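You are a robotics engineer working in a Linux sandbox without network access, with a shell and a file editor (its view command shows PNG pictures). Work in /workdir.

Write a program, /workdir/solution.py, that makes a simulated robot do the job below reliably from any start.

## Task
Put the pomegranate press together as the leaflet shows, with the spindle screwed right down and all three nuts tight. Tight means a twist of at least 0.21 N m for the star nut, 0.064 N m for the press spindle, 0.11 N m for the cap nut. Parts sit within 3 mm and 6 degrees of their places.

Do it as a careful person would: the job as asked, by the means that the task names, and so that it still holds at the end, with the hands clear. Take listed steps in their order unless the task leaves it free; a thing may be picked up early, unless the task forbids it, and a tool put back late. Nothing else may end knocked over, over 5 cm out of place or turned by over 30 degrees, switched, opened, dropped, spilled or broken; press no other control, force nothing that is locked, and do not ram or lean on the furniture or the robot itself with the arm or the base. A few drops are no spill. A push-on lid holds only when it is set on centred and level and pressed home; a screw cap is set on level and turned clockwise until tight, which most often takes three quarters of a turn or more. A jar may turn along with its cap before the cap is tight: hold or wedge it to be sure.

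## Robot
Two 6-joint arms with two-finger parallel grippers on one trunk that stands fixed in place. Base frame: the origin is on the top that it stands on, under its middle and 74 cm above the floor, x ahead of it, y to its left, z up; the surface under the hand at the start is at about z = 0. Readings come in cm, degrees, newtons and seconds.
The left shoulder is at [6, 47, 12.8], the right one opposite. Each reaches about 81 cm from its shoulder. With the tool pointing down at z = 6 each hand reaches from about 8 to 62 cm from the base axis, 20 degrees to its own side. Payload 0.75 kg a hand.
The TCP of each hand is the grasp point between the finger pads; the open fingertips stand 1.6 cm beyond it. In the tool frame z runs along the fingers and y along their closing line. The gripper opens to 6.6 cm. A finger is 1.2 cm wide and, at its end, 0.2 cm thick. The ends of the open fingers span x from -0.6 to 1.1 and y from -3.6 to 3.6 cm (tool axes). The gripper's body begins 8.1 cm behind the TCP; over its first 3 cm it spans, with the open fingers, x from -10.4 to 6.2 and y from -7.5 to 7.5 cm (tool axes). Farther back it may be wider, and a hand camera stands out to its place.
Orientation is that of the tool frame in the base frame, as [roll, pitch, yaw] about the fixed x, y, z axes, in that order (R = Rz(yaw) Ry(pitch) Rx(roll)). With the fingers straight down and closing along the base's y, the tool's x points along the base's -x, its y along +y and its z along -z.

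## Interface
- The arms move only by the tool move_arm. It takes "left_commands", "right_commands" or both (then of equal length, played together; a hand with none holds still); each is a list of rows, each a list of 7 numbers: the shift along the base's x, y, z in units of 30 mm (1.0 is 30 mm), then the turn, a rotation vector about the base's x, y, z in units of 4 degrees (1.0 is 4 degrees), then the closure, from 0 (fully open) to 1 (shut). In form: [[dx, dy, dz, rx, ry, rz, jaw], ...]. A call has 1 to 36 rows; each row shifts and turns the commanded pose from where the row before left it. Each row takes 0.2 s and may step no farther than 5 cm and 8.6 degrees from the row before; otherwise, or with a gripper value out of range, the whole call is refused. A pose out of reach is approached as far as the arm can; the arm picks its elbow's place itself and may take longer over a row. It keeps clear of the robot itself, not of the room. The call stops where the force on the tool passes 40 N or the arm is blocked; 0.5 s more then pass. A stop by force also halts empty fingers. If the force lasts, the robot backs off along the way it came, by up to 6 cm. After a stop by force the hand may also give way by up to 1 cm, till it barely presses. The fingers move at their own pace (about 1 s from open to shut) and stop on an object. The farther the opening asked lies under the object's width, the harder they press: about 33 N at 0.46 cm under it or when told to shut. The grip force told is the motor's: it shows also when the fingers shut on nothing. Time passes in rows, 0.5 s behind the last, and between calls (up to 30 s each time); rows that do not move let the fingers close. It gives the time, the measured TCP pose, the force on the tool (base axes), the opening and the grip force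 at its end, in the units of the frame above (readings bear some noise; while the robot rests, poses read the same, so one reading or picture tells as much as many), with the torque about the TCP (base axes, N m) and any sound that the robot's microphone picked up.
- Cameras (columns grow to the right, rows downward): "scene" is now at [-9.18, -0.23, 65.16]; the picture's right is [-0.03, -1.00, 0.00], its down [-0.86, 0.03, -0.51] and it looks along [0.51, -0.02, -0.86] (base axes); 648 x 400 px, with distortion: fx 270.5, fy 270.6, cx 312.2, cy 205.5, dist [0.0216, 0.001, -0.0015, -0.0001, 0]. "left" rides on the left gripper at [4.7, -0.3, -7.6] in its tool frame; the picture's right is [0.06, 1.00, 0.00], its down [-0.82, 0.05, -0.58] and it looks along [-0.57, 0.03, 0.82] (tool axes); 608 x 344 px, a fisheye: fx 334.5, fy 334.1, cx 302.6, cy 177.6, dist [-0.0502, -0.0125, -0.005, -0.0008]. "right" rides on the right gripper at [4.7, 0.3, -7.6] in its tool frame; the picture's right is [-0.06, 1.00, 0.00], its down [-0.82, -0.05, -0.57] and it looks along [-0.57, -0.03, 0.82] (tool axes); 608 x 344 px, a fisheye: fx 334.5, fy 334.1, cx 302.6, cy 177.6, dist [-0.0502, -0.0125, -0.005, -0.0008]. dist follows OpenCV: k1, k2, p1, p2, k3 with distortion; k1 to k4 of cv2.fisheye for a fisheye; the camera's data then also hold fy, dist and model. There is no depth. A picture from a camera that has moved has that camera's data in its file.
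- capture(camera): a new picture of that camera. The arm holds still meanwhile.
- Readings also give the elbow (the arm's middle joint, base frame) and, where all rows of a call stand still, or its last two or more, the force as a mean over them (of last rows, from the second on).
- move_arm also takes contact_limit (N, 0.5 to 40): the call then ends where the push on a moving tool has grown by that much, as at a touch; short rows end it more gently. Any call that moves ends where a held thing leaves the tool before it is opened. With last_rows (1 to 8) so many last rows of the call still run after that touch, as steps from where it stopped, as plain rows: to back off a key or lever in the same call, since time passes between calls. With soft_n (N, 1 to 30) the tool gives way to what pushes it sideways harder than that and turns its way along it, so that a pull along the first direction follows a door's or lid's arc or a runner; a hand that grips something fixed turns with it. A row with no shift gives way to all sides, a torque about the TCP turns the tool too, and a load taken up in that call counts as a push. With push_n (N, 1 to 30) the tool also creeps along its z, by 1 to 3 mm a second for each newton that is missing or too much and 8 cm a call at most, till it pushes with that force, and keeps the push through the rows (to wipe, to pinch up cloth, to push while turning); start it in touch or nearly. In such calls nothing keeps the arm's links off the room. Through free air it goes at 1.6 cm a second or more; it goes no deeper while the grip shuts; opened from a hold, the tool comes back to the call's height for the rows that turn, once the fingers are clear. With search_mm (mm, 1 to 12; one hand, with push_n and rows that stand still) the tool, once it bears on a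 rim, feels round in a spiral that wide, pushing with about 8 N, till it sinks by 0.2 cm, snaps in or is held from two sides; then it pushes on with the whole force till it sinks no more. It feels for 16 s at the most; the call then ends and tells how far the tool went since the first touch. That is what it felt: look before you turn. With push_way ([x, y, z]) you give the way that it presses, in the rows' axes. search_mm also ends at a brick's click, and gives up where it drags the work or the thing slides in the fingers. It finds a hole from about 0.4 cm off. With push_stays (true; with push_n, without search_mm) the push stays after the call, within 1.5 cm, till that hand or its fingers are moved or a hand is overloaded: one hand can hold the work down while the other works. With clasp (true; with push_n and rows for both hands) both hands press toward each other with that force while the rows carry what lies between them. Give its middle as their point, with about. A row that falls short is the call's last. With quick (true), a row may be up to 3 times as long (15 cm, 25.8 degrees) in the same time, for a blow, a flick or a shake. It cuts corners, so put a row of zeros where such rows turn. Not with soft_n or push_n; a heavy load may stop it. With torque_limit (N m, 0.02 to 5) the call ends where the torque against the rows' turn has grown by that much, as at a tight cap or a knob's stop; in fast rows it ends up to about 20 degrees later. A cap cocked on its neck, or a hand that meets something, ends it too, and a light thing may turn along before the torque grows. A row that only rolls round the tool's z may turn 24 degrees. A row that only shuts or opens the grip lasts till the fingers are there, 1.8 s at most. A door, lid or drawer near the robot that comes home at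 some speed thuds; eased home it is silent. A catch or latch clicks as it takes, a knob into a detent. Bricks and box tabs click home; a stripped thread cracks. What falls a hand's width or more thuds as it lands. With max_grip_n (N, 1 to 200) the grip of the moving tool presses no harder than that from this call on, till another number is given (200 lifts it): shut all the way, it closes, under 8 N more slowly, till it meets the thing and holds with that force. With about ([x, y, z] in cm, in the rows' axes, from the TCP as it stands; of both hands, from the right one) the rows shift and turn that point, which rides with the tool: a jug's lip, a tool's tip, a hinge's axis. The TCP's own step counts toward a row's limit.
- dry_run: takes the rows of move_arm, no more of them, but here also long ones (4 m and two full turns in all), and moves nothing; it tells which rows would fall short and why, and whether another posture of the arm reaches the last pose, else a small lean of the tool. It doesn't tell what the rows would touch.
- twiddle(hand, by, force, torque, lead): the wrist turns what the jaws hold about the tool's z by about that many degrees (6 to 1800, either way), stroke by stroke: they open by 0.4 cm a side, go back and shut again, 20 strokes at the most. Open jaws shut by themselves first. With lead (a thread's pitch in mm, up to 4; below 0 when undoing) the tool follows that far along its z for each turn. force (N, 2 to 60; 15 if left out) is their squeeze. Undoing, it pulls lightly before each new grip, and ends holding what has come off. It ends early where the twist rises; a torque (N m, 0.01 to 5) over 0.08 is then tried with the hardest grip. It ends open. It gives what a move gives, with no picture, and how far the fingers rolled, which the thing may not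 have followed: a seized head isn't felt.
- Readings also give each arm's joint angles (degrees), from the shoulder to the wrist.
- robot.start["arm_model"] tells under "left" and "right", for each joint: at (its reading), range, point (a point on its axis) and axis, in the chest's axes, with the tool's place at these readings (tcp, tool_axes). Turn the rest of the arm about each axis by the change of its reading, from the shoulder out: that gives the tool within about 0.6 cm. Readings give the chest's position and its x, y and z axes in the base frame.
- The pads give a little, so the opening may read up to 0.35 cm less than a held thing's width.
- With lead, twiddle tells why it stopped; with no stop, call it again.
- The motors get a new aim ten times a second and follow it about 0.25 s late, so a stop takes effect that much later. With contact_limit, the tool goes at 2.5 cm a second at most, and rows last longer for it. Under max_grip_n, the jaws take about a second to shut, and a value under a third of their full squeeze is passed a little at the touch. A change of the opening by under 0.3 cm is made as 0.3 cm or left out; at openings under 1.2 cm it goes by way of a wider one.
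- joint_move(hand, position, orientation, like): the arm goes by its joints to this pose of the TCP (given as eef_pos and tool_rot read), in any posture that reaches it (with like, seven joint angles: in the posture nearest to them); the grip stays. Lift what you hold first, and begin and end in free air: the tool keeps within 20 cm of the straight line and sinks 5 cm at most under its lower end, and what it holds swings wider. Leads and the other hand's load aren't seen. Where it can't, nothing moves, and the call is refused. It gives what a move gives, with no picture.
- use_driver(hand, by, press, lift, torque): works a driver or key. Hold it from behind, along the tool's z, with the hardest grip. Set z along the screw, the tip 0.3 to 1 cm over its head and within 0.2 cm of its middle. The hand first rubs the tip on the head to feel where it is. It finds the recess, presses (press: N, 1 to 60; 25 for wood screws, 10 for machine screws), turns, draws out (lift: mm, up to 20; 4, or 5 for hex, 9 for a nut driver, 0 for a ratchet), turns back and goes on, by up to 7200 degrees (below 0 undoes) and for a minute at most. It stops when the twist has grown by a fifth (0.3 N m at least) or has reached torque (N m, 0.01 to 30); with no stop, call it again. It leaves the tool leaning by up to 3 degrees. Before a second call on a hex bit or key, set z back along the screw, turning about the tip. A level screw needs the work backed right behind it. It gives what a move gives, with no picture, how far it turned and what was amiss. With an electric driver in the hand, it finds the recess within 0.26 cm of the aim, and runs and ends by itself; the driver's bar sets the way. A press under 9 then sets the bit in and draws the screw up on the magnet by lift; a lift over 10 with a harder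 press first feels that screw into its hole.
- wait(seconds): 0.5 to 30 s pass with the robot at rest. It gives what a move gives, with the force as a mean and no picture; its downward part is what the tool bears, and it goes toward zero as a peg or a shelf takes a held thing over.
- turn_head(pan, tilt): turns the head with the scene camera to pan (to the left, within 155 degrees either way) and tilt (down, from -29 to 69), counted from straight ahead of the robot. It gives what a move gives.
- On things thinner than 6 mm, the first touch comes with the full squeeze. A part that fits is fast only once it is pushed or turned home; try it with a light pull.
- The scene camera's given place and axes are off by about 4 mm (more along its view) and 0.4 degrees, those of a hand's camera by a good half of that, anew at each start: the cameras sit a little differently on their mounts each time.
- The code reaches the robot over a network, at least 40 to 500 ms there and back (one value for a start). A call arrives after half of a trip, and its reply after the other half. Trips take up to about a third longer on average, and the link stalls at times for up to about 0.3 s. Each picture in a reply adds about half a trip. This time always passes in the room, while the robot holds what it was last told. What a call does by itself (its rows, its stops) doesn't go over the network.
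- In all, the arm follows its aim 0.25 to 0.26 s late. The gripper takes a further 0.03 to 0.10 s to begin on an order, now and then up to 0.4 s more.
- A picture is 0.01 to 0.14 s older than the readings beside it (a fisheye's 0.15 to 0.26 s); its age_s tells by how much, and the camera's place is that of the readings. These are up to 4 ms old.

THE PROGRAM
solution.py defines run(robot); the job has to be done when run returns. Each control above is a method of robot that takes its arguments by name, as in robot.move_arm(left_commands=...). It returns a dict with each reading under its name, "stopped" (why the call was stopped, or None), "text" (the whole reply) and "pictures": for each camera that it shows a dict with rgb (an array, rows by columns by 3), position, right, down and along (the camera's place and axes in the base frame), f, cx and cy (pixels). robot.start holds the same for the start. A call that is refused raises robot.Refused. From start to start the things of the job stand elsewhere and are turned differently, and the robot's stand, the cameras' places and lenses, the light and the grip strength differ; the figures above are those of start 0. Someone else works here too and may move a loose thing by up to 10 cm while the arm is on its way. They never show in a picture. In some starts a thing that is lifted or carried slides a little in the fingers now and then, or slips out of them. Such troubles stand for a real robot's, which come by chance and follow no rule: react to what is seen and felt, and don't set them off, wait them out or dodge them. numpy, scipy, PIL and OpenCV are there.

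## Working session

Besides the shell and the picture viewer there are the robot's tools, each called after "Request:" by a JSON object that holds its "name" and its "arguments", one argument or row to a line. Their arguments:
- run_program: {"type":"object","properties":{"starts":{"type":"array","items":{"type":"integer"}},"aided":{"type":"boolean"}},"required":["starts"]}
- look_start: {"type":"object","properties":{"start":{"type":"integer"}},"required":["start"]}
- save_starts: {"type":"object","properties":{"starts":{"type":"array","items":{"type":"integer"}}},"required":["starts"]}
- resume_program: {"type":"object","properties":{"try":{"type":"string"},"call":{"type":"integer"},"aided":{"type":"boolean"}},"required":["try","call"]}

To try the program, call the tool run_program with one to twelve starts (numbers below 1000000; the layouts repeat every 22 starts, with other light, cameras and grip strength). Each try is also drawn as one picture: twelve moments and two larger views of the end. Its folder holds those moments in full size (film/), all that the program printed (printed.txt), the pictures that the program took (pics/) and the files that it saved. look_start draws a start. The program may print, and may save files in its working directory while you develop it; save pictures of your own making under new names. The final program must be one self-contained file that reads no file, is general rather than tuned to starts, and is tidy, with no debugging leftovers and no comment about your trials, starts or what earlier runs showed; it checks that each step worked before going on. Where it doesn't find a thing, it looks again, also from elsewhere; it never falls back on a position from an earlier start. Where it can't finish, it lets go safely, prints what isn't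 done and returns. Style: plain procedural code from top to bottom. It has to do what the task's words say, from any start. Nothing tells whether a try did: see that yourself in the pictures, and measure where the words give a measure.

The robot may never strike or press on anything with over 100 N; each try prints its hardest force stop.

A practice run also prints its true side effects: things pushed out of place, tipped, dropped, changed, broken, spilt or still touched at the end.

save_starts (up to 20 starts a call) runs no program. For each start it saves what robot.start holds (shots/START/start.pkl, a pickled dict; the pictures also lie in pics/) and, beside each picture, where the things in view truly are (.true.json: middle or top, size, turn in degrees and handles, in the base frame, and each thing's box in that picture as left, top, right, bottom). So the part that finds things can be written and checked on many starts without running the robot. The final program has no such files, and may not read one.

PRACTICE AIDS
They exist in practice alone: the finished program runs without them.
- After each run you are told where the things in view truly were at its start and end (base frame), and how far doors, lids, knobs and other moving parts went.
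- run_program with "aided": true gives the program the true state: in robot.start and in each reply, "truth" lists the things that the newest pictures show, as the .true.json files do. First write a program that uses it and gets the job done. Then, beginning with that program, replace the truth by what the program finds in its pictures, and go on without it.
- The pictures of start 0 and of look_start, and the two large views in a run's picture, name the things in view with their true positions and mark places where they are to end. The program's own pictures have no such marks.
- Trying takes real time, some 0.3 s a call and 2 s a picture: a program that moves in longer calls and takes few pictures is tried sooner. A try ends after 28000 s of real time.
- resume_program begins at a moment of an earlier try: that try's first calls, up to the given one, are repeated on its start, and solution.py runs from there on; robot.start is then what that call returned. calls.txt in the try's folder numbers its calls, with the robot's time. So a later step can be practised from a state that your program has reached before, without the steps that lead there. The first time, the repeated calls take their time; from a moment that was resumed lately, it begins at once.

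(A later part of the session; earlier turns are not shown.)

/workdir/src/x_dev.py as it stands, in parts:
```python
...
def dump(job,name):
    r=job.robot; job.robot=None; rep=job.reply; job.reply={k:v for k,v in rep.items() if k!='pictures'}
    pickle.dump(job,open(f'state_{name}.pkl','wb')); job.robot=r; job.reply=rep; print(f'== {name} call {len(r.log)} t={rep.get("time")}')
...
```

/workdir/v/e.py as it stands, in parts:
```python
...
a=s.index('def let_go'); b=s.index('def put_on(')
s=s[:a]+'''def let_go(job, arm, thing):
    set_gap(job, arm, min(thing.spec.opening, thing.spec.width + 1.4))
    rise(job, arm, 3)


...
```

```bash
cd /workdir; cat build.py; python build.py final; wc -l solution.py; awk 'length>120' solution.py; grep -n "DBG\|debug\|truth\|pickle\|open(" solution.py; grep -n "print(" solution.py; python -m pyflakes solution.py 2>&1 | head; sed -n 1,330p solution.py
```

```text
import sys,re,glob
def body(final):
    out=[]
    for f in sorted(glob.glob('/workdir/src/[a-w]_*.py')):
        s=open(f).read()
        s=re.sub(r'^from [a-z]_\w+ import \*\n','',s,flags=re.M)
        if 'a_geo' not in f: s=re.sub(r'^from scipy.*\n','',s,flags=re.M)
        if final: s=re.sub(r'^.*#DBG\n','',s,flags=re.M)
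        out.append(s.strip('\n'))
    return '\n\n\n'.join(out)+'\n'
if __name__=='__main__':
    if sys.argv[1]=='final': s=body(True)
    else: s=body(False)+'\n'+open('/workdir/src/x_tail.py').read()+'\n'+(open(sys.argv[1]).read() if sys.argv[1]!='dev' else '')
    open('/workdir/solution.py','w').write(s); compile(s,'solution.py','exec')
2794 solution.py
2782:            print(f"Trouble: {trouble}.")
2794:    print(f"Not fitted: {missing}." if missing else "The press is put together.")
python3.13: No module named pyflakes
import itertools
from types import SimpleNamespace as Record

import cv2
import numpy as np
from scipy.ndimage import binary_fill_holes, maximum_filter
from scipy.optimize import least_squares, linear_sum_assignment
from scipy.spatial import ConvexHull
from scipy.spatial.transform import Rotation

# ---------------------------------------------------------------- poses (cm, degrees, 4 x 4 matrices)

UP = np.array([0.0, 0.0, 1.0])


def norm(v):
    return np.linalg.norm(v, axis=-1)


def unit(v):
    v = np.asarray(v, float)
    return v / np.maximum(norm(v), 1e-9)[..., None]


def rot(vector):
    return Rotation.from_rotvec(vector, degrees=True).as_matrix()


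def rotvec(R):
    return Rotation.from_matrix(R[:3, :3]).as_rotvec(degrees=True)


def pose(p=(0, 0, 0), R=None):
    T = np.eye(4)
    T[:3, 3] = p
    if R is not None:
        T[:3, :3] = R
    return T


def spin(degrees):
    c, s = np.cos(np.radians(degrees)), np.sin(np.radians(degrees))
    return np.array([[c, -s, 0, 0], [s, c, 0, 0], [0, 0, 1, 0], [0, 0, 0, 1.0]])


def flat(x, y, z=0.0, yaw=0.0):
    return pose((x, y, z)) @ spin(yaw)


def inv(T):
    return pose(-T[:3, :3].T @ T[:3, 3], T[:3, :3].T)


def apply(T, points):
    return np.asarray(points, float) @ T[:3, :3].T + T[:3, 3]


def shifted(T, by):
    return pose(T[:3, 3] + by, T[:3, :3])


def raised(T, height):
    return shifted(T, UP * height)


def as_six(T):
    return np.r_[T[:3, 3], rotvec(T)]


def from_six(six):
    return pose(six[:3], rot(six[3:]))


def bearing(v):
    return float(np.degrees(np.arctan2(v[1], v[0])))


def yaw_of(T):
    return bearing(T[:3, 0])


def tilt_of(T):
    return float(np.degrees(np.arccos(np.clip(T[2, 2], -1, 1))))


def wrap(degrees):
    return (degrees + 180) % 360 - 180


def circle(radius, count, at=(0, 0)):
    a = np.arange(count) * 2 * np.pi / count
    return np.c_[np.cos(a), np.sin(a)] * np.reshape(radius, (-1, 1)) + at


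# ---------------------------------------------------------------- cameras


def lens_of(picture):
    return Record(f=np.array([picture["f"], picture.get("fy", picture["f"])]),
                  c=np.array([picture["cx"], picture["cy"]]), dist=np.asarray(picture["dist"], float),
                  fisheye=picture["model"] == "fisheye", size=np.array(picture["rgb"].shape[1::-1]))


def camera_pose(picture):
    axes = np.array([picture["right"], picture["down"], picture["along"]], float).T
    return pose(picture["position"], Rotation.from_matrix(axes).as_matrix())


def project(lens, points):
    """Pixels of points given in the camera's own axes."""
    x, y, z = points[..., 0], points[..., 1], points[..., 2]
    k = lens.dist
    if lens.fisheye:
        r = np.maximum(np.hypot(x, y), 1e-9)
        a = np.minimum(np.arctan2(r, z), 1.35)
        a2 = a * a
        s = a * (1 + a2 * (k[0] + a2 * (k[1] + a2 * (k[2] + a2 * k[3])))) / r
        return np.stack([x * s, y * s], -1) * lens.f + lens.c
    z = np.maximum(z, 1e-3)
    x, y = np.clip(x / z, -3, 3), np.clip(y / z, -3, 3)
    r2 = x * x + y * y
    s = 1 + r2 * (k[0] + r2 * (k[1] + r2 * k[4]))
    return np.stack([x * s + 2 * k[2] * x * y + k[3] * (r2 + 2 * x * x),
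                     y * s + k[2] * (r2 + 2 * y * y) + 2 * k[3] * x * y], -1) * lens.f + lens.c


def pixel_rays(lens, pixels):
    """Unit rays through pixels, in the camera's own axes."""
    K = np.array([[lens.f[0], 0, lens.c[0]], [0, lens.f[1], lens.c[1]], [0, 0, 1]])
    pixels = np.asarray(pixels, float).reshape(-1, 1, 2)
    undistort = cv2.fisheye.undistortPoints if lens.fisheye else cv2.undistortPoints
    xy = undistort(pixels, K, lens.dist).reshape(-1, 2)
    return unit(np.c_[xy, np.ones(len(xy))])


def in_picture(lens, pixels, margin=3):
    inside = np.all((pixels > margin) & (pixels < lens.size - 1 - margin), axis=-1)
    if lens.fisheye:
        inside &= norm(pixels - lens.c) < 0.94 * lens.f[0]
    return inside


def blurred(image, sigma):
    return cv2.GaussianBlur(image, (0, 0), sigma)


def sample(image, pixels):
    flat_pixels = pixels.reshape(-1, 2).astype(np.float32)
    count = len(flat_pixels)
    grid = np.resize(flat_pixels, (count // 1024 + 1, 1024, 2))
    values = cv2.remap(image, grid, None, cv2.INTER_LINEAR, borderMode=cv2.BORDER_REPLICATE)
    return values.reshape((-1,) + image.shape[2:])[:count].reshape(pixels.shape[:-1] + image.shape[2:])


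# ---------------------------------------------------------------- shapes: edges to look for and solids that hide them


def new_shape():
    return Record(points=np.zeros((0, 3)), tangents=np.zeros((0, 3)), sides=[], skins=np.zeros((0, 6)), hulls=[],
                  corners=np.zeros((0, 3)))


def add_curve(shape, points, tangents):
    shape.points = np.r_[shape.points, points]
    shape.tangents = np.r_[shape.tangents, unit(tangents)]


def add_ring(shape, radius, z, at=(0, 0), count=48):
    xy = circle(1.0, count)
    add_curve(shape, np.c_[xy * radius + at, np.full(count, z)], np.c_[-xy[:, 1], xy[:, 0], np.zeros(count)])


def add_line(shape, a, b, count=8):
    a, b = np.asarray(a, float), np.asarray(b, float)
    t = (np.arange(count)[:, None] + 1) / (count + 1)
    add_curve(shape, a + (b - a) * t, np.tile(b - a, (count, 1)))


def add_loop(shape, outline, z):
    along = np.roll(outline, -1, 0) - np.roll(outline, 1, 0)
    add_curve(shape, np.c_[outline, np.full(len(outline), z)], np.c_[along, np.zeros(len(outline))])


def add_side(shape, r0, z0, r1, z1, at=(0, 0), count=8):
    """A round wall, which shows as two outlines that depend on where it is seen from."""
    shape.sides.append((at[0], at[1], r0, z0, r1, z1, count))


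def add_lathe(shape, profile, at=(0, 0)):
    skins = [(at[0], at[1], *a, *b) for a, b in zip(profile, profile[1:])]
    shape.skins = np.r_[shape.skins, skins]
    shape.corners = np.vstack([shape.corners] + [np.c_[circle(r, 12, at), np.full(12, z)] for r, z in profile])


def add_hull(shape, corners):
    corners = np.asarray(corners, float)
    shape.hulls.append(np.unique(ConvexHull(corners).equations.round(5), axis=0))
    shape.corners = np.r_[shape.corners, corners]


def box(x, y, z):
    return np.array([(a, b, c) for a in x for b in y for c in z], float)


def add_block(shape, x, y, z, counts=(8, 8), foot=False):
    """A box with the edges of its top, and of its foot if asked."""
    add_hull(shape, box(x, y, z))
    for height in z[::-1] if foot else z[1:]:
        for k in (0, 1):
            if counts[0]:
                add_line(shape, (x[0], y[k], height), (x[1], y[k], height), counts[0])
            if counts[1]:
                add_line(shape, (x[k], y[0], height), (x[k], y[1], height), counts[1])


def edges_seen_from(shape, eye):
    """Points and tangents of the shape's edges and outlines, in its own axes."""
    points, tangents = [shape.points], [shape.tangents]
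    for cx, cy, r0, z0, r1, z1, count in shape.sides:
        away = eye[:2] - (cx, cy)
        reach = r0 + (r1 - r0) * (eye[2] - z0) / (z1 - z0)
        ratio = reach / max(norm(away), 1e-6)
        half = np.arccos(np.clip(ratio, -1, 1))
        t = (np.arange(count)[:, None] + 0.5) / count
        for sign in (-1, 1):
            a = np.arctan2(away[1], away[0]) + sign * half
            low = np.array([cx + r0 * np.cos(a), cy + r0 * np.sin(a), z0])
            high = np.array([cx + r1 * np.cos(a), cy + r1 * np.sin(a), z1])
            points.append(low + (high - low) * t)
            tangents.append(np.tile(unit(high - low) * (abs(ratio) < 0.9), (count, 1)))
    return np.vstack(points), np.vstack(tangents)


def first_hit(shape, eye, rays):
    """How far along each ray (in lengths of that ray) the shape is first met; inf where it is missed."""
    hit = np.full(len(rays), np.inf)
    if not len(shape.corners):
        return hit
    middle = (shape.corners.max(0) + shape.corners.min(0)) / 2
    near = norm(np.cross(unit(rays), middle - eye)) < norm(shape.corners - middle).max() + 0.1
    d = rays[near]
    if not len(d):
        return hit
    best = np.full(len(d), np.inf)
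    with np.errstate(divide="ignore", invalid="ignore"):
        if len(shape.skins):
            cx, cy, r0, z0, r1, z1 = shape.skins.T
            level = np.abs(z1 - z0) < 1e-4
            ox, oy, dx, dy, dz = eye[0] - cx, eye[1] - cy, d[:, :1], d[:, 1:2], d[:, 2:]
            t = (z0 - eye[2]) / dz
            r = np.hypot(ox + t * dx, oy + t * dy)
            met = level & (t > 0) & ((r - r0) * (r - r1) <= 0)
            best = np.where(met, t, np.inf).min(1)
            slope = np.where(level, 0, (r1 - r0) / (z1 - z0))
            re = r0 + slope * (eye[2] - z0)
            a = dx * dx + dy * dy - (slope * dz) ** 2
            b = ox * dx + oy * dy - re * slope * dz
            root = np.sqrt(b * b - a * (ox * ox + oy * oy - re * re))
            for t in ((-b - root) / a, (-b + root) / a):
                z = eye[2] + t * dz
                met = ~level & (t > 0) & ((z - z0) * (z - z1) <= 0)
                best = np.minimum(best, np.where(met, t, np.inf).min(1))
        for planes in shape.hulls:
            rate = d @ planes[:, :3].T
            t = -(planes[:, :3] @ eye + planes[:, 3]) / rate
            enter = np.where(rate < 0, t, -np.inf).max(1)
            leave = np.where(rate >= 0, t, np.inf).min(1)
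            best = np.minimum(best, np.where((enter < leave) & (enter > 0), enter, np.inf))
    hit[near] = best
    return hit


# ---------------------------------------------------------------- arm geometry

UPPER_ARM, FOREARM, WRIST_TO_TCP, CRANK = 30.594, 30.0, 19.97, 11.25
SHOULDER = {"left": np.array([6.0, 47.0, 12.8]), "right": np.array([6.0, -47.0, 12.8])}
JOINT_LOW = np.array([-165.0, -98, 5, -120, 6, -170])
JOINT_HIGH = np.array([165.0, 66, 172, 120, 123.5, 170])
JOINT_MIDDLE = np.array([0.0, 0, 90, 0, 85, 0])


def nod(degrees):
    c, s = np.cos(np.radians(degrees)), np.sin(np.radians(degrees))
    return np.array([[c, 0, s, 0], [0, 1, 0, 0], [-s, 0, c, 0], [0, 0, 0, 1.0]])


def arm_links(side, q):
    """Frames of the upper arm, the forearm and the tool."""
    upper = pose(SHOULDER[side]) @ spin(q[0]) @ nod(q[1] + CRANK)
    fore = upper @ pose(UP * UPPER_ARM) @ nod(q[2] - CRANK)
    return upper, fore, fore @ pose(UP * FOREARM) @ spin(q[3]) @ nod(q[4]) @ spin(q[5]) @ pose(UP * WRIST_TO_TCP)


def forward(side, q):
    return arm_links(side, q)[2]


def inverse(side, T, stretch=1.0):
    """Joint angles with the elbow up, or None where the wrist does not reach."""
    wrist = T[:3, 3] - T[:3, 2] * WRIST_TO_TCP - SHOULDER[side]
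    cosine = (wrist @ wrist - UPPER_ARM ** 2 - FOREARM ** 2) / (2 * UPPER_ARM * FOREARM)
    if abs(cosine) > stretch:
        return None
    bend = np.arccos(np.clip(cosine, -1, 1))
    rise = np.arctan2(norm(wrist[:2]), wrist[2]) - np.arctan2(FOREARM * np.sin(bend), UPPER_ARM + FOREARM * cosine)
    waist, rise, bend = bearing(wrist), np.degrees(rise), np.degrees(bend)
    M = (spin(waist) @ nod(rise + bend)).T @ T
    return np.array([waist, rise - CRANK, bend + CRANK, bearing(M[:2, 2]), tilt_of(M), bearing((-M[2, 0], M[2, 1]))])


def within_limits(q, margin=0.0):
    return q is not None and bool(np.all(q > JOINT_LOW + margin) and np.all(q < JOINT_HIGH - margin))


def true_pose(arm, q):
    """Where the tool really is at these motor angles."""
    return forward(arm.side, q + arm.errors[:6] + arm.errors[6:] * (q - JOINT_MIDDLE) / 100)


def hand_pose(arm):
    return true_pose(arm, arm.q)


def motor_angles(arm, T):
    q = inverse(arm.side, T)
    if q is None:
        return None
    return JOINT_MIDDLE + (q - arm.errors[:6] - JOINT_MIDDLE) / (1 + arm.errors[6:] / 100)
```

```bash
cd /workdir; sed -n 331,845p solution.py
```

```text
def tool_pose(point, azimuth, lean=0.0):
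    """Fingers down, camera facing the azimuth; a lean swings the fingertips that way."""
    return flat(*point, azimuth) @ nod(180 - lean)


def read_pose(reply, side):
    turn = Rotation.from_euler("xyz", reply[side + "_tool_rot"], degrees=True)
    return pose(reply[side + "_eef_pos"], turn.as_matrix())


# ---------------------------------------------------------------- fitting shapes to pictures

GAMMA = 2.2
FOCUS_RANGE = 5.5


def frame(T, sigma=(0, 0, 0, 0, 0, 0), parent=None, shape=None):
    """A rigid frame on its parent. A fit may move it by about sigma (cm and degrees, in its own axes)."""
    return Record(T=T.copy(), prior=T.copy(), sigma=np.array(sigma, float), parent=parent, shape=shape,
                  covariance=None)


def world(f):
    return f.T if f.parent is None else world(f.parent) @ f.T


def chain(f):
    return [] if f is None else [f] + chain(f.parent)


def make_view(picture, camera, wood=None):
    """A picture prepared for edge search, taken from the frame camera, which shows the table in the tints wood."""
    rgb = picture["rgb"].astype(np.float32)
    light = blurred((rgb + 6) ** GAMMA, 0.7)
    return Record(lens=lens_of(picture), rgb=rgb, light=light, camera=camera, wood=wood, mask=None, focus=None)


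def pixels_of(view, points):
    return project(view.lens, apply(inv(world(view.camera)), points))


def unhidden(view, points, solids):
    eye = world(view.camera)[:3, 3]
    rays = points - eye
    free = np.ones(len(points), bool)
    limit = 1 - 0.07 / norm(rays)
    for solid in solids:
        back = inv(world(solid))
        free &= first_hit(solid.shape, apply(back, eye), rays @ back[:3, :3].T) > limit
    return free


def visible_edges(view, body, solids):
    """The edges of a body that this view shows: own points, pixels and normals in the picture.

    Where the view has a focus, edges count the less the farther they are from it."""
    T = world(body)
    points, tangents = edges_seen_from(body.shape, apply(inv(T), world(view.camera)[:3, 3]))
    placed = apply(T, points)
    pixels = pixels_of(view, placed)
    along = pixels_of(view, placed + 0.01 * tangents @ T[:3, :3].T) - pixels
    scale = view.lens.f[0] / norm(placed - world(view.camera)[:3, 3])
    keep = in_picture(view.lens, pixels) & (norm(along) > 0.0015 * scale)
    if view.mask is not None:
        keep &= sample(view.mask, pixels) < 0.05
    if view.focus is not None:
        keep &= (np.arange(len(points)) * 0.618 % 1) * norm(placed - view.focus) ** 2 < FOCUS_RANGE ** 2
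    index = np.flatnonzero(keep)
    index = index[unhidden(view, placed[index], solids)]
    return Record(view=view, body=body, index=index, points=points[index], pixels=pixels[index],
                  normals=unit(along[index])[:, ::-1] * (1, -1))


def edge_profiles(edges, reach):
    """Strength of the change in colour across each edge, at half-pixel steps along its normal."""
    steps = np.arange(-reach - 1, reach + 1.01, 0.5)
    n = edges.normals[:, None, None]
    grid = (edges.pixels[:, None, None] + n * steps[:, None, None]
            + n[..., ::-1] * (1, -1) * np.array([-1.2, 0, 1.2])[:, None])
    light = sample(edges.view.light, grid).mean(2)
    level = cv2.GaussianBlur(light, (41, 1), 7)[:, 1:-2] if reach > 4 else light.mean(1, keepdims=True)
    strength = norm((light[:, 3:] - light[:, :-3]) * level ** (0.5 / GAMMA - 1)) * 3.3 / GAMMA
    if edges.view.mask is not None:
        strength *= sample(edges.view.mask, grid[:, 1:-2, 1]) < 0.3
    return steps[:-3] + 0.75, strength


def find_edges(edges, reach):
    """Keeps the three best places along each normal where the picture has an edge."""
    steps, s = edge_profiles(edges, reach)
    left, mid, right = s[:, :-2], s[:, 1:-1], s[:, 2:]
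    peaks = np.where((mid > left) & (mid >= right), mid, 0)
    order = np.argsort(-peaks * np.exp(-0.5 * (steps[1:-1] / reach) ** 2), axis=1)[:, :3]
    offset = steps[1:-1] + 0.25 * (right - left) / np.maximum(2 * mid - left - right, 1e-3)
    edges.offsets = np.take_along_axis(offset, order, 1)
    strength = np.take_along_axis(peaks, order, 1)
    edges.trust = np.clip((strength - 1.5) / (strength + 7.0), 0, 1)


def edge_errors(edges, tolerance):
    """Distance of each model edge from the picture's edges (pixels), its weight and its gradient."""
    placed = apply(world(edges.body), edges.points)
    probes = pixels_of(edges.view, placed + 0.01 * np.r_[np.zeros((1, 3)), np.eye(3)][:, None])
    across = ((probes - edges.pixels) * edges.normals).sum(-1)
    errors = across[0][:, None] - edges.offsets
    weights = edges.trust / (1 + (errors / tolerance) ** 2) ** 2
    best = weights.argmax(1)[:, None]
    return (placed, np.take_along_axis(errors, best, 1)[:, 0], np.take_along_axis(weights, best, 1)[:, 0],
            (across[1:] - across[0]).T / 0.01)


def edge_jacobian(edges, placed, gradient, free):
    J = np.zeros((len(placed), 6 * len(free)))
    for k, f in enumerate(free):
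        sign = any(f is g for g in chain(edges.body)) - any(f is g for g in chain(edges.view.camera))
        if sign:
            T = world(f)
            J[:, 6 * k:6 * k + 3] = sign * gradient @ T[:3, :3]
            J[:, 6 * k + 3:6 * k + 6] = sign * np.radians(np.cross(placed - T[:3, 3], gradient) @ T[:3, :3])
    return J


def fit(sights, reaches=(8, 4, 2.5, 2)):
    """Moves the free frames until the bodies' edges lie on the pictures' edges.

    sights is a list of (view, bodies to match, other solids that may hide them).
    """
    free = []
    for view, bodies, _ in sights:
        for f in chain(view.camera) + [g for body in bodies for g in chain(body)]:
            if f.sigma.any() and not any(f is g for g in free):
                free.append(f)
    sigma = np.maximum(np.concatenate([f.sigma for f in free]), 1e-5)
    for reach in reaches:
        found = [visible_edges(view, body, bodies + others) for view, bodies, others in sights for body in bodies]
        found = [edges for edges in found if len(edges.index)]
        for edges in found:
            find_edges(edges, reach)
        for tolerance in reach * np.array([0.7, 0.5, 0.4]):
            H = np.diag(sigma ** -2.0)
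            pull = H @ np.concatenate([as_six(inv(f.prior) @ f.T) for f in free])
            for edges in found:
                placed, errors, weights, gradient = edge_errors(edges, tolerance)
                J = edge_jacobian(edges, placed, gradient, free)
                weighted = J.T * weights / tolerance ** 2
                H += weighted @ J
                pull += weighted @ errors
            for f, step in zip(free, np.linalg.solve(H, -pull).reshape(-1, 6)):
                f.T = f.T @ from_six(step)
    covariance = np.linalg.inv(H)
    for k, f in enumerate(free):
        f.covariance = covariance[6 * k:6 * k + 6, 6 * k:6 * k + 6]


def agreement(view, bodies, solids):
    """How well the bodies' visible edges lie on edges of the picture, from 0 to 1."""
    weights = [np.zeros(3)]
    for body in bodies:
        edges = visible_edges(view, body, bodies + solids)
        if len(edges.index):
            find_edges(edges, 2)
            weights.append(edge_errors(edges, 1.5)[2])
    return float(np.concatenate(weights).mean())


# ---------------------------------------------------------------- the parts of the press (cm, each standing on z = 0)

RODS, ROD_TOP, THREAD_END = (-6.8, 6.8), 19.0, 17.3
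CUP_RING = (0.0, -8.4)
PEGS, RIDGES, BOARD = (-10.5, -5.5), (5.3, 9.9), 0.78
RACK_PLACES = {"tube": [(x, 0, 0.8) for x in PEGS], "washer": [(x, 0, 1.57) for x in RIDGES], "spindle": [(0, 0, 0.8)]}
LEAFLET = np.array([15.2, 21.25, 26.3])


def rounded(corners, radius):
    """Points along a polygon with rounded corners."""
    corners = np.array(corners, float)
    arcs = []
    for before, corner, after in zip(np.roll(corners, 1, 0), corners, np.roll(corners, -1, 0)):
        u, v = unit(before - corner), unit(after - corner)
        half = np.arccos(u @ v) / 2
        centre = corner + unit(u + v) * radius / np.sin(half)
        ends = corner + np.array([u, v]) * radius / np.tan(half) - centre
        arcs.append(centre + unit(np.linspace(*ends, 4)) * radius)
    return np.vstack([np.r_[a, np.linspace(a[-1], b[0], 12)[1:-1]] for a, b in zip(arcs, arcs[1:] + arcs[:1])])


def lobed(inner, outer, lobes, count):
    wave = (1 - np.cos(lobes * np.arange(count) * 2 * np.pi / count)) / 2
    return circle(inner + (outer - inner) * wave, count)


def turned(profile, rings, sides=()):
    """A round part from its profile, its sharp rims (radius, z, points) and its walls (r0, z0, r1, z1, points)."""
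    shape = new_shape()
    add_lathe(shape, profile)
    for radius, z, count in rings:
        add_ring(shape, radius, z, count=count)
    for *wall, count in sides:
        add_side(shape, *wall, count=count)
    shape.posts = [(0, 0, max(r for r, _ in profile), max(z for _, z in profile))]
    return shape


def base_shape():
    shape = turned([(3.4, 1.4), (2.5, 2.2), (2.5, 5.2), (3.2, 6.1), (3.2, 6.2), (0, 6.2)], [(3.2, 6.2, 48)])
    outline = rounded([(8.96, 5.1), (-8.96, 5.1), (-8.96, -3.98), (-3.58, -11.91), (3.58, -11.91), (8.96, -3.98)], 2.0)
    add_hull(shape, [(*xy, z) for xy in outline * 0.985 for z in (0, 1.28)])
    add_loop(shape, outline, 1.345)
    add_ring(shape, 2.6, 1.7, CUP_RING)
    shape.posts += [(0, -7.5, 5, 1.7)] + [(x, y, 5, 1.4) for x in (-4.6, 4.6) for y in (-3, 1.2)]
    rod = [(1.3, 1.4), (1, 2.4), (1, 6.2), (0.39, 6.2), (0.39, 18.8), (0.27, ROD_TOP), (0, ROD_TOP)]
    for x in RODS:
        add_lathe(shape, rod, (x, 0))
        add_ring(shape, 1, 6.21, (x, 0), 20)
        add_ring(shape, 0.27, ROD_TOP, (x, 0), 10)
        add_side(shape, 1, 2.7, 1, 6, (x, 0), 6)
        add_side(shape, 0.395, 6.5, 0.395, 17.2, (x, 0), 24)
        add_side(shape, 0.4, 17.5, 0.4, 18.7, (x, 0), 6)
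        shape.posts += [(x, 0, 1, 6.2), (x, 0, 0.4, ROD_TOP)]
    return shape


def pan_shape():
    shape = turned([(0, 0), (4.68, 0), (4.68, 1.6), (4.44, 1.6), (4.42, 0.42), (0.28, 0.42), (0.28, 1.25), (0, 1.25)],
                   [(4.68, 1.6, 64), (4.44, 1.6, 64), (4.32, 0.42, 48), (4.68, 0, 48), (0.18, 1.28, 8)],
                   [(4.68, 0, 4.68, 1.6, 4), (0.28, 0.42, 0.28, 1.1, 3)])
    for x in RODS:
        side = np.sign(x)
        add_block(shape, (4.55 * side, 8.2 * side), (-1.28, 1.28), (0, 0.42), (10, 8))
        add_ring(shape, 0.47, 0.42, (x, 0), 20)
        add_block(shape, (0.53 * side, 0.74 * side), (-4.7, -7.75), (0, 1.16), (0, 10))
        shape.posts.append((x, 0, 1.7, 0.45))
    shape.posts += [(0, -5.5, 1, 1.2), (0, -7, 1, 1.2)]
    return shape


def bar_shape():
    shape = new_shape()
    add_block(shape, (-8.2, 8.2), (-1.6, 1.6), (0, 1.8), (60, 14), foot=True)
    for x, radius in ((RODS[0], 0.475), (0, 0.68), (RODS[1], 0.475)):
        add_ring(shape, radius, 1.8, (x, 0), 24)
    shape.posts = [(x, 0, 1.8, 1.8) for x in np.linspace(-6.8, 6.8, 9)]
    return shape


def rack_shape():
    shape = turned([(1.29, 0.8), (1.29, 3), (0.62, 3), (0.62, 0.8)], [(1.29, 3, 32), (0.62, 3, 20), (1.29, 0.8, 24)],
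                   [(1.29, 0.8, 1.29, 3, 5)])
    add_block(shape, (-12.48, 11.48), (-2.99, 2.99), (0, BOARD), (36, 10), foot=True)
    for x in RIDGES:
        add_block(shape, (x - 0.36, x + 0.36), (-2.48, 2.48), (BOARD, 1.57), (2, 10))
        shape.posts += [(x, y, 0.4, 1.6) for y in np.linspace(-2.2, 2.2, 7)]
    shape.posts += [(x, 0, 0.5, 3.6) for x in PEGS]
    shape.posts += [(x, y, 1.55, BOARD) for x in np.linspace(-11, 10, 12) for y in (-1.5, 1.5)]
    return shape


def star_shape():
    shape = turned([(0.89, 0), (0.89, 0.7), (1.27, 0.7), (1.27, 1.59), (1.0, 1.72), (0, 1.8)], [(0.89, 0, 20)])
    for z in (0.7, 1.59):
        add_loop(shape, lobed(1.3, 1.6, 6, 48), z)
    for angle in (30, 90, 150):
        add_hull(shape, apply(spin(angle), box((-1.52, 1.52), (-0.2, 0.2), (0.7, 1.57))))
    shape.posts = [(0, 0, 1.6, 1.8)]
    return shape


def square_edges(shape, half, z, count):
    corners = [(half, half, z), (-half, half, z), (-half, -half, z), (half, -half, z)]
    for a, b in zip(corners, corners[1:] + corners[:1]):
        add_line(shape, a, b, count)


def grip_shape():
    shape = turned([(2.6, 0), (2.69, 0.16), (2.69, 0.96), (2.56, 1.2), (0, 1.2)], [])
    for z in (0.16, 0.96):
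        add_loop(shape, lobed(2.88, 2.715, 12, 96), z)
    square_edges(shape, 0.4, 1.2, 8)
    shape.posts = [(0, 0, 2.88, 1.2)]
    return shape


def spindle_shape():
    collar = [(1.2, 3.86), (1.31, 3.96), (1.31, 5.93), (1.2, 6.03)]
    shape = turned([(0, 0), (0.33, 0), (0.56, 0.7), (0.56, 3.86), *collar, (0.29, 6.03), (0.29, 8.1), (0, 8.2)],
                   [(0.33, 0, 10), *[(*rim, 32) for rim in collar], (0.2, 8.18, 14)],
                   [(0.33, 0, 0.52, 0.7, 3), (0.585, 0.8, 0.585, 3.8, 10), (1.31, 4, 1.31, 5.9, 8),
                    (0.29, 7.3, 0.29, 8, 5)])
    add_hull(shape, box((-0.38, 0.38), (-0.38, 0.38), (6, 7.16)))
    for z in (6.03, 7.17):
        square_edges(shape, 0.39, z, 3)
    for x, y, _ in box((-0.39, 0.39), (-0.39, 0.39), (0,)):
        add_line(shape, (x, y, 6), (x, y, 7.2), 5)
    shape.posts = [(0, 0, 1.3, 6), (0, 0, 0.5, 8.2)]
    return shape


def leaflet_shape():
    """The leaflet leans back from its lower edge."""
    shape = new_shape()
    corners = [(0, -LEAFLET[1], 0), (0, LEAFLET[1], 0), LEAFLET, LEAFLET * (1, -1, 1)]
    add_hull(shape, corners + [LEAFLET * (1, 1, 0), LEAFLET * (1, -1, 0)])
    for a, b in zip(corners, corners[1:] + corners[:1]):
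        add_line(shape, a, b, 25)
    shape.posts = [(x, y, 3, 0.5) for x in (3, 8, 13) for y in np.linspace(-18.5, 18.5, 11)]
    return shape


SHAPES = {
    "leaflet": leaflet_shape(),
    "base": base_shape(),
    "rack": rack_shape(),
    "cup": turned([(0, 0), (2.39, 0), (2.39, 4), (2.13, 4), (2.08, 0.38), (0, 0.38)],
                  [(2.39, 4, 48), (2.13, 4, 48), (2.39, 0.05, 48), (2.03, 0.38, 32)], [(2.39, 0.3, 2.39, 3.7, 8)]),
    "catcher": turned([(0, 0), (1.7, 0), (1.9, 1.8), (2.71, 1.8), (2.71, 2), (1.82, 2), (1.52, 0.28), (0, 0.28)],
                      [(2.71, 2, 48), (1.82, 2, 48), (1.52, 0.28, 32)]),
    "pan": pan_shape(),
    "disc": turned([(0, 0), (2.72, 0), (2.72, 1.0), (2.6, 1.2), (0, 1.2)],
                   [(2.72, 1.1, 64), (0.31, 1.2, 20), (2.7, 0, 32)]),
    "basket": turned([(3.095, 0), (3.095, 5.5), (2.865, 5.5), (2.865, 0)],
                     [(3.095, 5.5, 64), (2.865, 5.5, 64), (3.095, 0, 48), (2.865, 0, 48)],
                     [(3.095, 0.3, 3.095, 5.2, 12)]),
    "plunger": turned([(0, 0), (2.72, 0), (2.72, 0.45), (0.8, 0.45), (0.8, 5.7), (0.72, 5.8), (0, 5.8)],
                      [(2.72, 0, 48), (2.72, 0.45, 48), (0.72, 5.8, 32)], [(0.8, 0.45, 0.8, 5.7, 12)]),
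    "tube": turned([(0.8, 0), (0.8, 9.1), (0.47, 9.1)], [(0.8, 9.1, 28), (0.47, 9.1, 18), (0.8, 0, 20)],
                   [(0.8, 0, 0.8, 9.1, 20)]),
    "bar": bar_shape(),
    "washer": turned([(0.44, 0), (0.8, 0), (0.8, 0.18), (0.44, 0.18)],
                     [(0.8, 0.18, 28), (0.44, 0.18, 18), (0.8, 0, 28)]),
    "star": star_shape(),
    "spindle": spindle_shape(),
    "grip": grip_shape(),
    "cap": turned([(1.1, 0), (1.1, 1.3), (0.6, 1.65), (0, 1.8)],
                  [(1.1, 0, 32), (1.1, 1.3, 32)], [(1.1, 0, 1.1, 1.3, 4)]),
}
ROUND = ("cup", "catcher", "disc", "basket", "plunger", "tube", "washer", "cap")
SHAPES["plunger"].posts = [(0, 0, 2.75, 0.5), (0, 0, 0.8, 5.8)]
PLUNGER_TOP = turned([(0.72, 5.8), (0, 5.8)], [(0.72, 5.8, 48)])


# ---------------------------------------------------------------- keeping clear of things

ROBOT_POSTS = [(0, 0, 6.5, 4), (-2, 0, 5, 70), (6, 47, 11.3, 15), (6, -47, 11.3, 15), (6, 47, 8, 18), (6, -47, 8, 18),
               (-8, 47, 10, 8), (-8, -47, 10, 8)]
CRUISE = 8.0


def lattice(x, y, z, step):
    axes = [np.linspace(a, b, int(np.ceil(abs(b - a) / step)) + 1) for a, b in (x, y, z)]
    return np.stack(np.meshgrid(*axes), -1).reshape(-1, 3)


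def balls(points, radius):
    """Rows of x, y, z, the reach sideways and the reach downward."""
    return np.c_[points, np.full((len(points), 2), radius)]


HAND_BODY = np.vstack([balls(lattice((-2, 2), (-6.5, 6.5), (-10.5, -9.1), 1.7), 1.1),
                       balls(lattice((-9, -3), (-1, 1), (-14, -10.9), 2.0), 1.5),
                       balls(lattice((3.6, 5.4), (-0.5, 0.5), (-9, -7.4), 1.0), 1.1),
                       balls(lattice((0, 0), (0, 0), (-21, -13), 2.7), 4.0)])
FINGER = balls(np.vstack([lattice((0.02 - 0.36 * back, 0.95 + 0.2 * back), (0.12, 0.12 + 0.43 * min(back, 7)),
                                  (1.55 - back, 1.55 - back), 0.5 + 0.15 * back)
                          for back in (0, 0.6, 1.3, 2.1, 3, 4, 5.2, 6.5, 8)]), 0.15)


def hand_balls(gap):
    finger = FINGER + (0, gap / 2, 0, 0, 0)
    return np.vstack([HAND_BODY, finger, finger * (1, -1, 1, 1, 1)])


def balls_along(T, distances, radius):
    return balls(apply(T, np.outer(distances, UP)), radius)


def link_balls(side, q):
    upper, fore, _ = arm_links(side, q)
    return np.r_[balls_along(upper, (12, 18, 24, 30.6), 3.6), balls_along(fore, (6, 12, 18, 24, 30), 3.6)]


def posts_of(thing):
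    """Upright cylinders (x, y, radius, top) that enclose the thing."""
    T = world(thing)
    if tilt_of(T) < 20:
        return [(*apply(T, (x, y, top))[:2], radius, T[2, 3] + top) for x, y, radius, top in thing.shape.posts]
    return [(x, y, max(r0, r1), z + max(r0, r1)) for _, _, r0, z0, r1, z1 in thing.shape.skins if z1 > z0
            for x, y, z in apply(T, np.outer(np.linspace(z0 + 0.3, z1 - 0.3, int(z1 - z0) + 2), UP))]


def with_parts(job, holder):
    return [holder] + [thing for thing in job.things.values() if thing.parent is holder]


def in_hand(arm):
    return inv(arm.hand.T) @ world(arm.load)


def load_balls(thing, held):
    if tilt_of(world(thing)) > 20:
        return balls(apply(held, thing.shape.corners), 0.3)
    return np.array([(*apply(held, (x, y, 0)), radius, 0.1) for x, y, radius, _ in thing.shape.posts])


def surroundings(job, arm, ignore=(), gap=None, load=True):
    """What the arm has to keep clear of, and the hand with whatever it carries."""
    carried = [other.load for other in job.arms.values()]
    posts = ROBOT_POSTS + [post for thing in job.things.values() if thing.seen
                           and not any(thing is other for other in [*ignore, *carried]) for post in posts_of(thing)]
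    other = job.arms["left" if arm.side == "right" else "right"]
    hand = hand_balls(arm.gap if gap is None else gap)
    if load and arm.load is not None:
        hand = np.r_[hand, load_balls(arm.load, in_hand(arm))]
    other_arm = np.r_[link_balls(other.side, other.q), balls_along(hand_pose(other), (-2, -9, -16), 8)]
    return Record(posts=np.array(posts + job.clutter), leaflet=job.things["leaflet"], wall=job.wall, hand=hand,
                  side=arm.side, other=other_arm)


def clearance(room, T, floor=-9.0):
    """The least distance between the arm, with its tool at T, and its surroundings or a floor at this height."""
    q = inverse(room.side, T)
    if q is None:
        return -9.0
    moving = np.r_[np.c_[apply(T, room.hand[:, :3]), room.hand[:, 3:]], link_balls(room.side, q)[4:]]
    x, y, z, radius, drop = moving.T
    low = z - drop
    posts = room.posts[room.posts[:, 3] > low.min() - 6]
    posts = posts[norm(posts[:, :2] - T[:2, 3]) - posts[:, 2] < norm(moving[:, :2] - T[:2, 3]).max() + 8]
    gaps = np.maximum(np.hypot(x[:, None] - posts[:, 0], y[:, None] - posts[:, 1]) - posts[:, 2] - radius[:, None],
                      low[:, None] - posts[:, 3])
    deep, aside, _ = apply(inv(room.leaflet.T), moving[:, :3]).T
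    leaflet = np.max([0.5 * z - 0.866 * deep, np.abs(aside) - LEAFLET[1], z - LEAFLET[2]], axis=0) - radius
    coarse = moving[radius > 1]
    arms = norm(coarse[:, None, :3] - room.other[:, :3]) - coarse[:, 3:4] - room.other[:, 3] - 2
    return float(min(gaps.min(initial=10.0), leaflet.min(), (room.wall - x - radius).min(), low.min() - floor,
                     low[drop > 1].min() - 0.5, arms.min()))


def joint_path(a, b):
    steps = max(np.abs(b - a) / (3, 3, 3, 6, 5, 6.5))
    return list(np.linspace(a, b, int(np.ceil(steps)) + 1)[1:])


def line_path(arm, start, goal, step=1.0):
    """Motor angles along a straight line of the tool, or None where the arm can't follow it."""
    turn = rotvec(goal @ inv(start))
    count = max(1, int(np.ceil(max(norm(goal[:3, 3] - start[:3, 3]) / step, norm(turn) / 4))))
    path = [motor_angles(arm, pose(start[:3, 3] + (goal - start)[:3, 3] * t, rot(turn * t) @ start[:3, :3]))
            for t in np.arange(1, count + 1) / count]
    if any(q is None for q in path) or not within_limits(path[-1]) or np.abs(np.diff(path, axis=0)).max(initial=0) > 40:
        return None
    return path


def is_free(arm, room, path, margin):
    order = sorted(range(len(path)), key=lambda k: k % 4)
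    return all(clearance(room, true_pose(arm, path[k]), CRUISE - margin) > margin for k in order)


def ways_out(arm, room, T, margin):
    """Short paths from T up into free air, each a list of motor angles that begins at T."""
    first = motor_angles(arm, T)
    inward = unit((SHOULDER[arm.side] - T[:3, 3]) * (1, 1, 0))
    ways = [[first]] if is_free(arm, room, [first], margin) else []
    usual = [(0, direction) for direction in (UP, -T[:3, 2], unit(UP + 0.5 * inward), unit(UP + 1.5 * inward))]
    for lift, direction in usual + [(lift, unit((*xy, 1.2))) for lift in (3, 9) for xy in circle(1, 6)]:
        if lift and len(ways) > 2:
            break
        way, least, kept = [first], clearance(room, T), -6
        for distance in np.arange(1.5, 27, 1.5):
            step = shifted(T, UP * min(distance, lift) + direction * max(distance - lift, 0))
            q = motor_angles(arm, step)
            room_left = clearance(room, step) if within_limits(q, -1.5) else -9
            if room_left < min(margin, least - 0.15):
                break
            way, least = way + [q], max(least, room_left)
            if distance >= kept + 6 and is_free(arm, room, [q], margin):
                ways.append(way)
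                kept = distance
    return sorted(ways, key=len)


def detours(a, b):
    """Pairs of postures by way of which an arm can get from a to b: over things, or round in front of the trunk."""
    high = [[np.array([q[0], shoulder, elbow, 0, pitch, q[5]]) for q in (a, b)]
            for shoulder, elbow, pitch in ((-15, 85, 105), (-30, 90, 100), (0, 70, 90))]
    return high + [[q * (share, 1, 1, 1, 1, 1) for q in (a, b)] for share in (0.88, 0.75)]


def plan(arm, room, goal, margin=1.8):
    """Motor angles that take the tool to the goal without touching anything, or None."""
    if not within_limits(motor_angles(arm, goal)):
        return None
    outs, ins = ways_out(arm, room, hand_pose(arm), margin), ways_out(arm, room, goal, margin)
    pairs = sorted(((a, b) for a in outs for b in ins), key=lambda pair: len(pair[0]) + len(pair[1]))
    for out, back in pairs[:30] + pairs[30::3]:
        middle = joint_path(out[-1], back[-1])
        if is_free(arm, room, middle, margin):
            return out[1:] + middle + back[-2::-1]
    for out, back in pairs[::-7][:8]:
        for first, second in detours(out[-1], back[-1]):
            middle = joint_path(out[-1], first) + joint_path(first, second) + joint_path(second, back[-1])
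            if is_free(arm, room, middle, margin):
                return out[1:] + middle + back[-2::-1]
    return None


# ---------------------------------------------------------------- moving the arms

FULL_GAP = 6.6
JOINT_PLAY = np.array([0.1, 1.0, 0.4, 0.13, 0.18, 0.16])
BEARS_WEIGHT = np.array([0, 1, 1, 0, 0, 0])
MISS_WEIGHTS = np.array([1, 1, 0.3, 0.02, 0.02, 0.1])
```

```bash
cd /workdir; cat > lint.py <<'EOF'
import ast,builtins,symtable,re,sys
src=open('solution.py').read(); tree=ast.parse(src); top=symtable.symtable(src,'s','exec')
glob={s.get_name() for s in top.get_symbols() if s.is_assigned() or s.is_imported() or s.is_namespace()}
def walk(t):
    for s in t.get_symbols():
        if s.is_global() and s.is_referenced() and s.get_name() not in glob and not hasattr(builtins,s.get_name()): print('undefined',t.get_name(),s.get_name())
    for c in t.get_children(): walk(c)
walk(top)
loads=[n.id for n in ast.walk(tree) if isinstance(n,ast.Name) and isinstance(n.ctx,ast.Load)]
for g in sorted(glob):
    if g not in loads and g!='run' and not any(isinstance(n,ast.comprehension) and g in ast.dump(n.target) for n in ast.walk(tree)): print('unused global',g)
for f in ast.walk(tree):
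    if isinstance(f,ast.FunctionDef):
        L={n.id for n in ast.walk(f) if isinstance(n,ast.Name) and isinstance(n.ctx,ast.Load)}
        S={n.id for n in ast.walk(f) if isinstance(n,ast.Name) and isinstance(n.ctx,ast.Store)}|{a.arg for a in f.args.args}
        for n in S-L-{'_'}: print('unused local',f.name,n)
        for n in S&glob: print('shadows',f.name,n)
attrs=[n.attr for n in ast.walk(tree) if isinstance(n,ast.Attribute) and isinstance(n.ctx,ast.Load)]
for n in ast.walk(tree):
    if isinstance(n,ast.Attribute) and isinstance(n.ctx,ast.Store) and n.attr not in attrs: print('unused attr',n.attr)
    if isinstance(n,ast.Call) and getattr(n.func,'id','')=='Record':
        for k in n.keywords:
            if k.arg not in attrs: print('unused field',k.arg)
EOF
python lint.py
```

```text
shadows flat x
shadows flat y
shadows flat z
shadows project k
shadows project x
shadows project y
shadows project z
shadows pixel_rays xy
shadows add_ring z
shadows add_ring xy
shadows add_loop z
shadows add_lathe z
shadows box x
shadows box y
shadows box z
shadows add_block k
shadows add_block x
shadows add_block y
shadows add_block z
shadows first_hit enter
shadows first_hit z
shadows arm_links side
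shadows forward side
shadows inverse side
shadows inverse rise
shadows read_pose side
shadows unhidden back
shadows edge_jacobian k
shadows fit k
shadows turned z
shadows base_shape x
shadows base_shape y
shadows base_shape z
shadows base_shape xy
shadows pan_shape x
shadows pan_shape side
shadows bar_shape x
shadows rack_shape x
shadows rack_shape y
shadows star_shape z
shadows square_edges z
shadows grip_shape z
shadows spindle_shape x
shadows spindle_shape y
shadows spindle_shape z
shadows leaflet_shape x
shadows leaflet_shape y
shadows lattice x
shadows lattice y
shadows lattice z
shadows link_balls side
shadows posts_of x
shadows posts_of y
shadows posts_of z
shadows load_balls x
shadows load_balls y
shadows clearance x
shadows clearance y
shadows clearance z
shadows is_free k
shadows ways_out xy
shadows plan back
shadows new_arm side
shadows command side
shadows play k
shadows shift_scores x
shadows shift_scores y
shadows search k
shadows solve_errors x
shadows solve_errors sightings
shadows calibrate_arm sightings
shadows outline_filter x
shadows outline_filter y
shadows outline_filter back
shadows coloured_places k
shadows resting xy
shadows fallen_poses xy
shadows silhouette back
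shadows robot_solids x
shadows robot_solids y
shadows height_under x
shadows height_under y
shadows round_axis z
shadows spindle_scores xy
shadows spot_spindle x
shadows spot_spindle y
shadows spot_spindle z
shadows lying_spindle x
shadows lying_spindle y
shadows assign k
shadows map_clutter x
shadows map_clutter y
shadows map_clutter z
shadows measure_spindle side
shadows looking_arm side
shadows part pinch
shadows on_rods x
shadows on_rods z
shadows examine side
shadows play_of part
shadows measure_base part
shadows is_threaded x
shadows check_seated side
shadows upright_over xy
shadows free_places xy
shadows table_places x
shadows table_places y
shadows drag_grasps x
shadows drag_grasps z
shadows new_job side
shadows misfits x
shadows shown xy
```

```bash
cd /workdir; grep -l CRASH runs/0[3-5]*/log.txt | while read f; do echo $f $(grep -A30 CRASH $f | grep -E "Error" | tail -1); done; cp solution.py old/final_058.py
```

```text
runs/030_start135/log.txt SystemError: dev time cap
runs/032_start167/log.txt SystemError: dev time cap
runs/041_start277/log.txt SystemError: dev time cap
runs/041_start284/log.txt AttributeError: 'NoneType' object has no attribute 'T'
runs/043_start284/log.txt SystemError: dev time cap
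```

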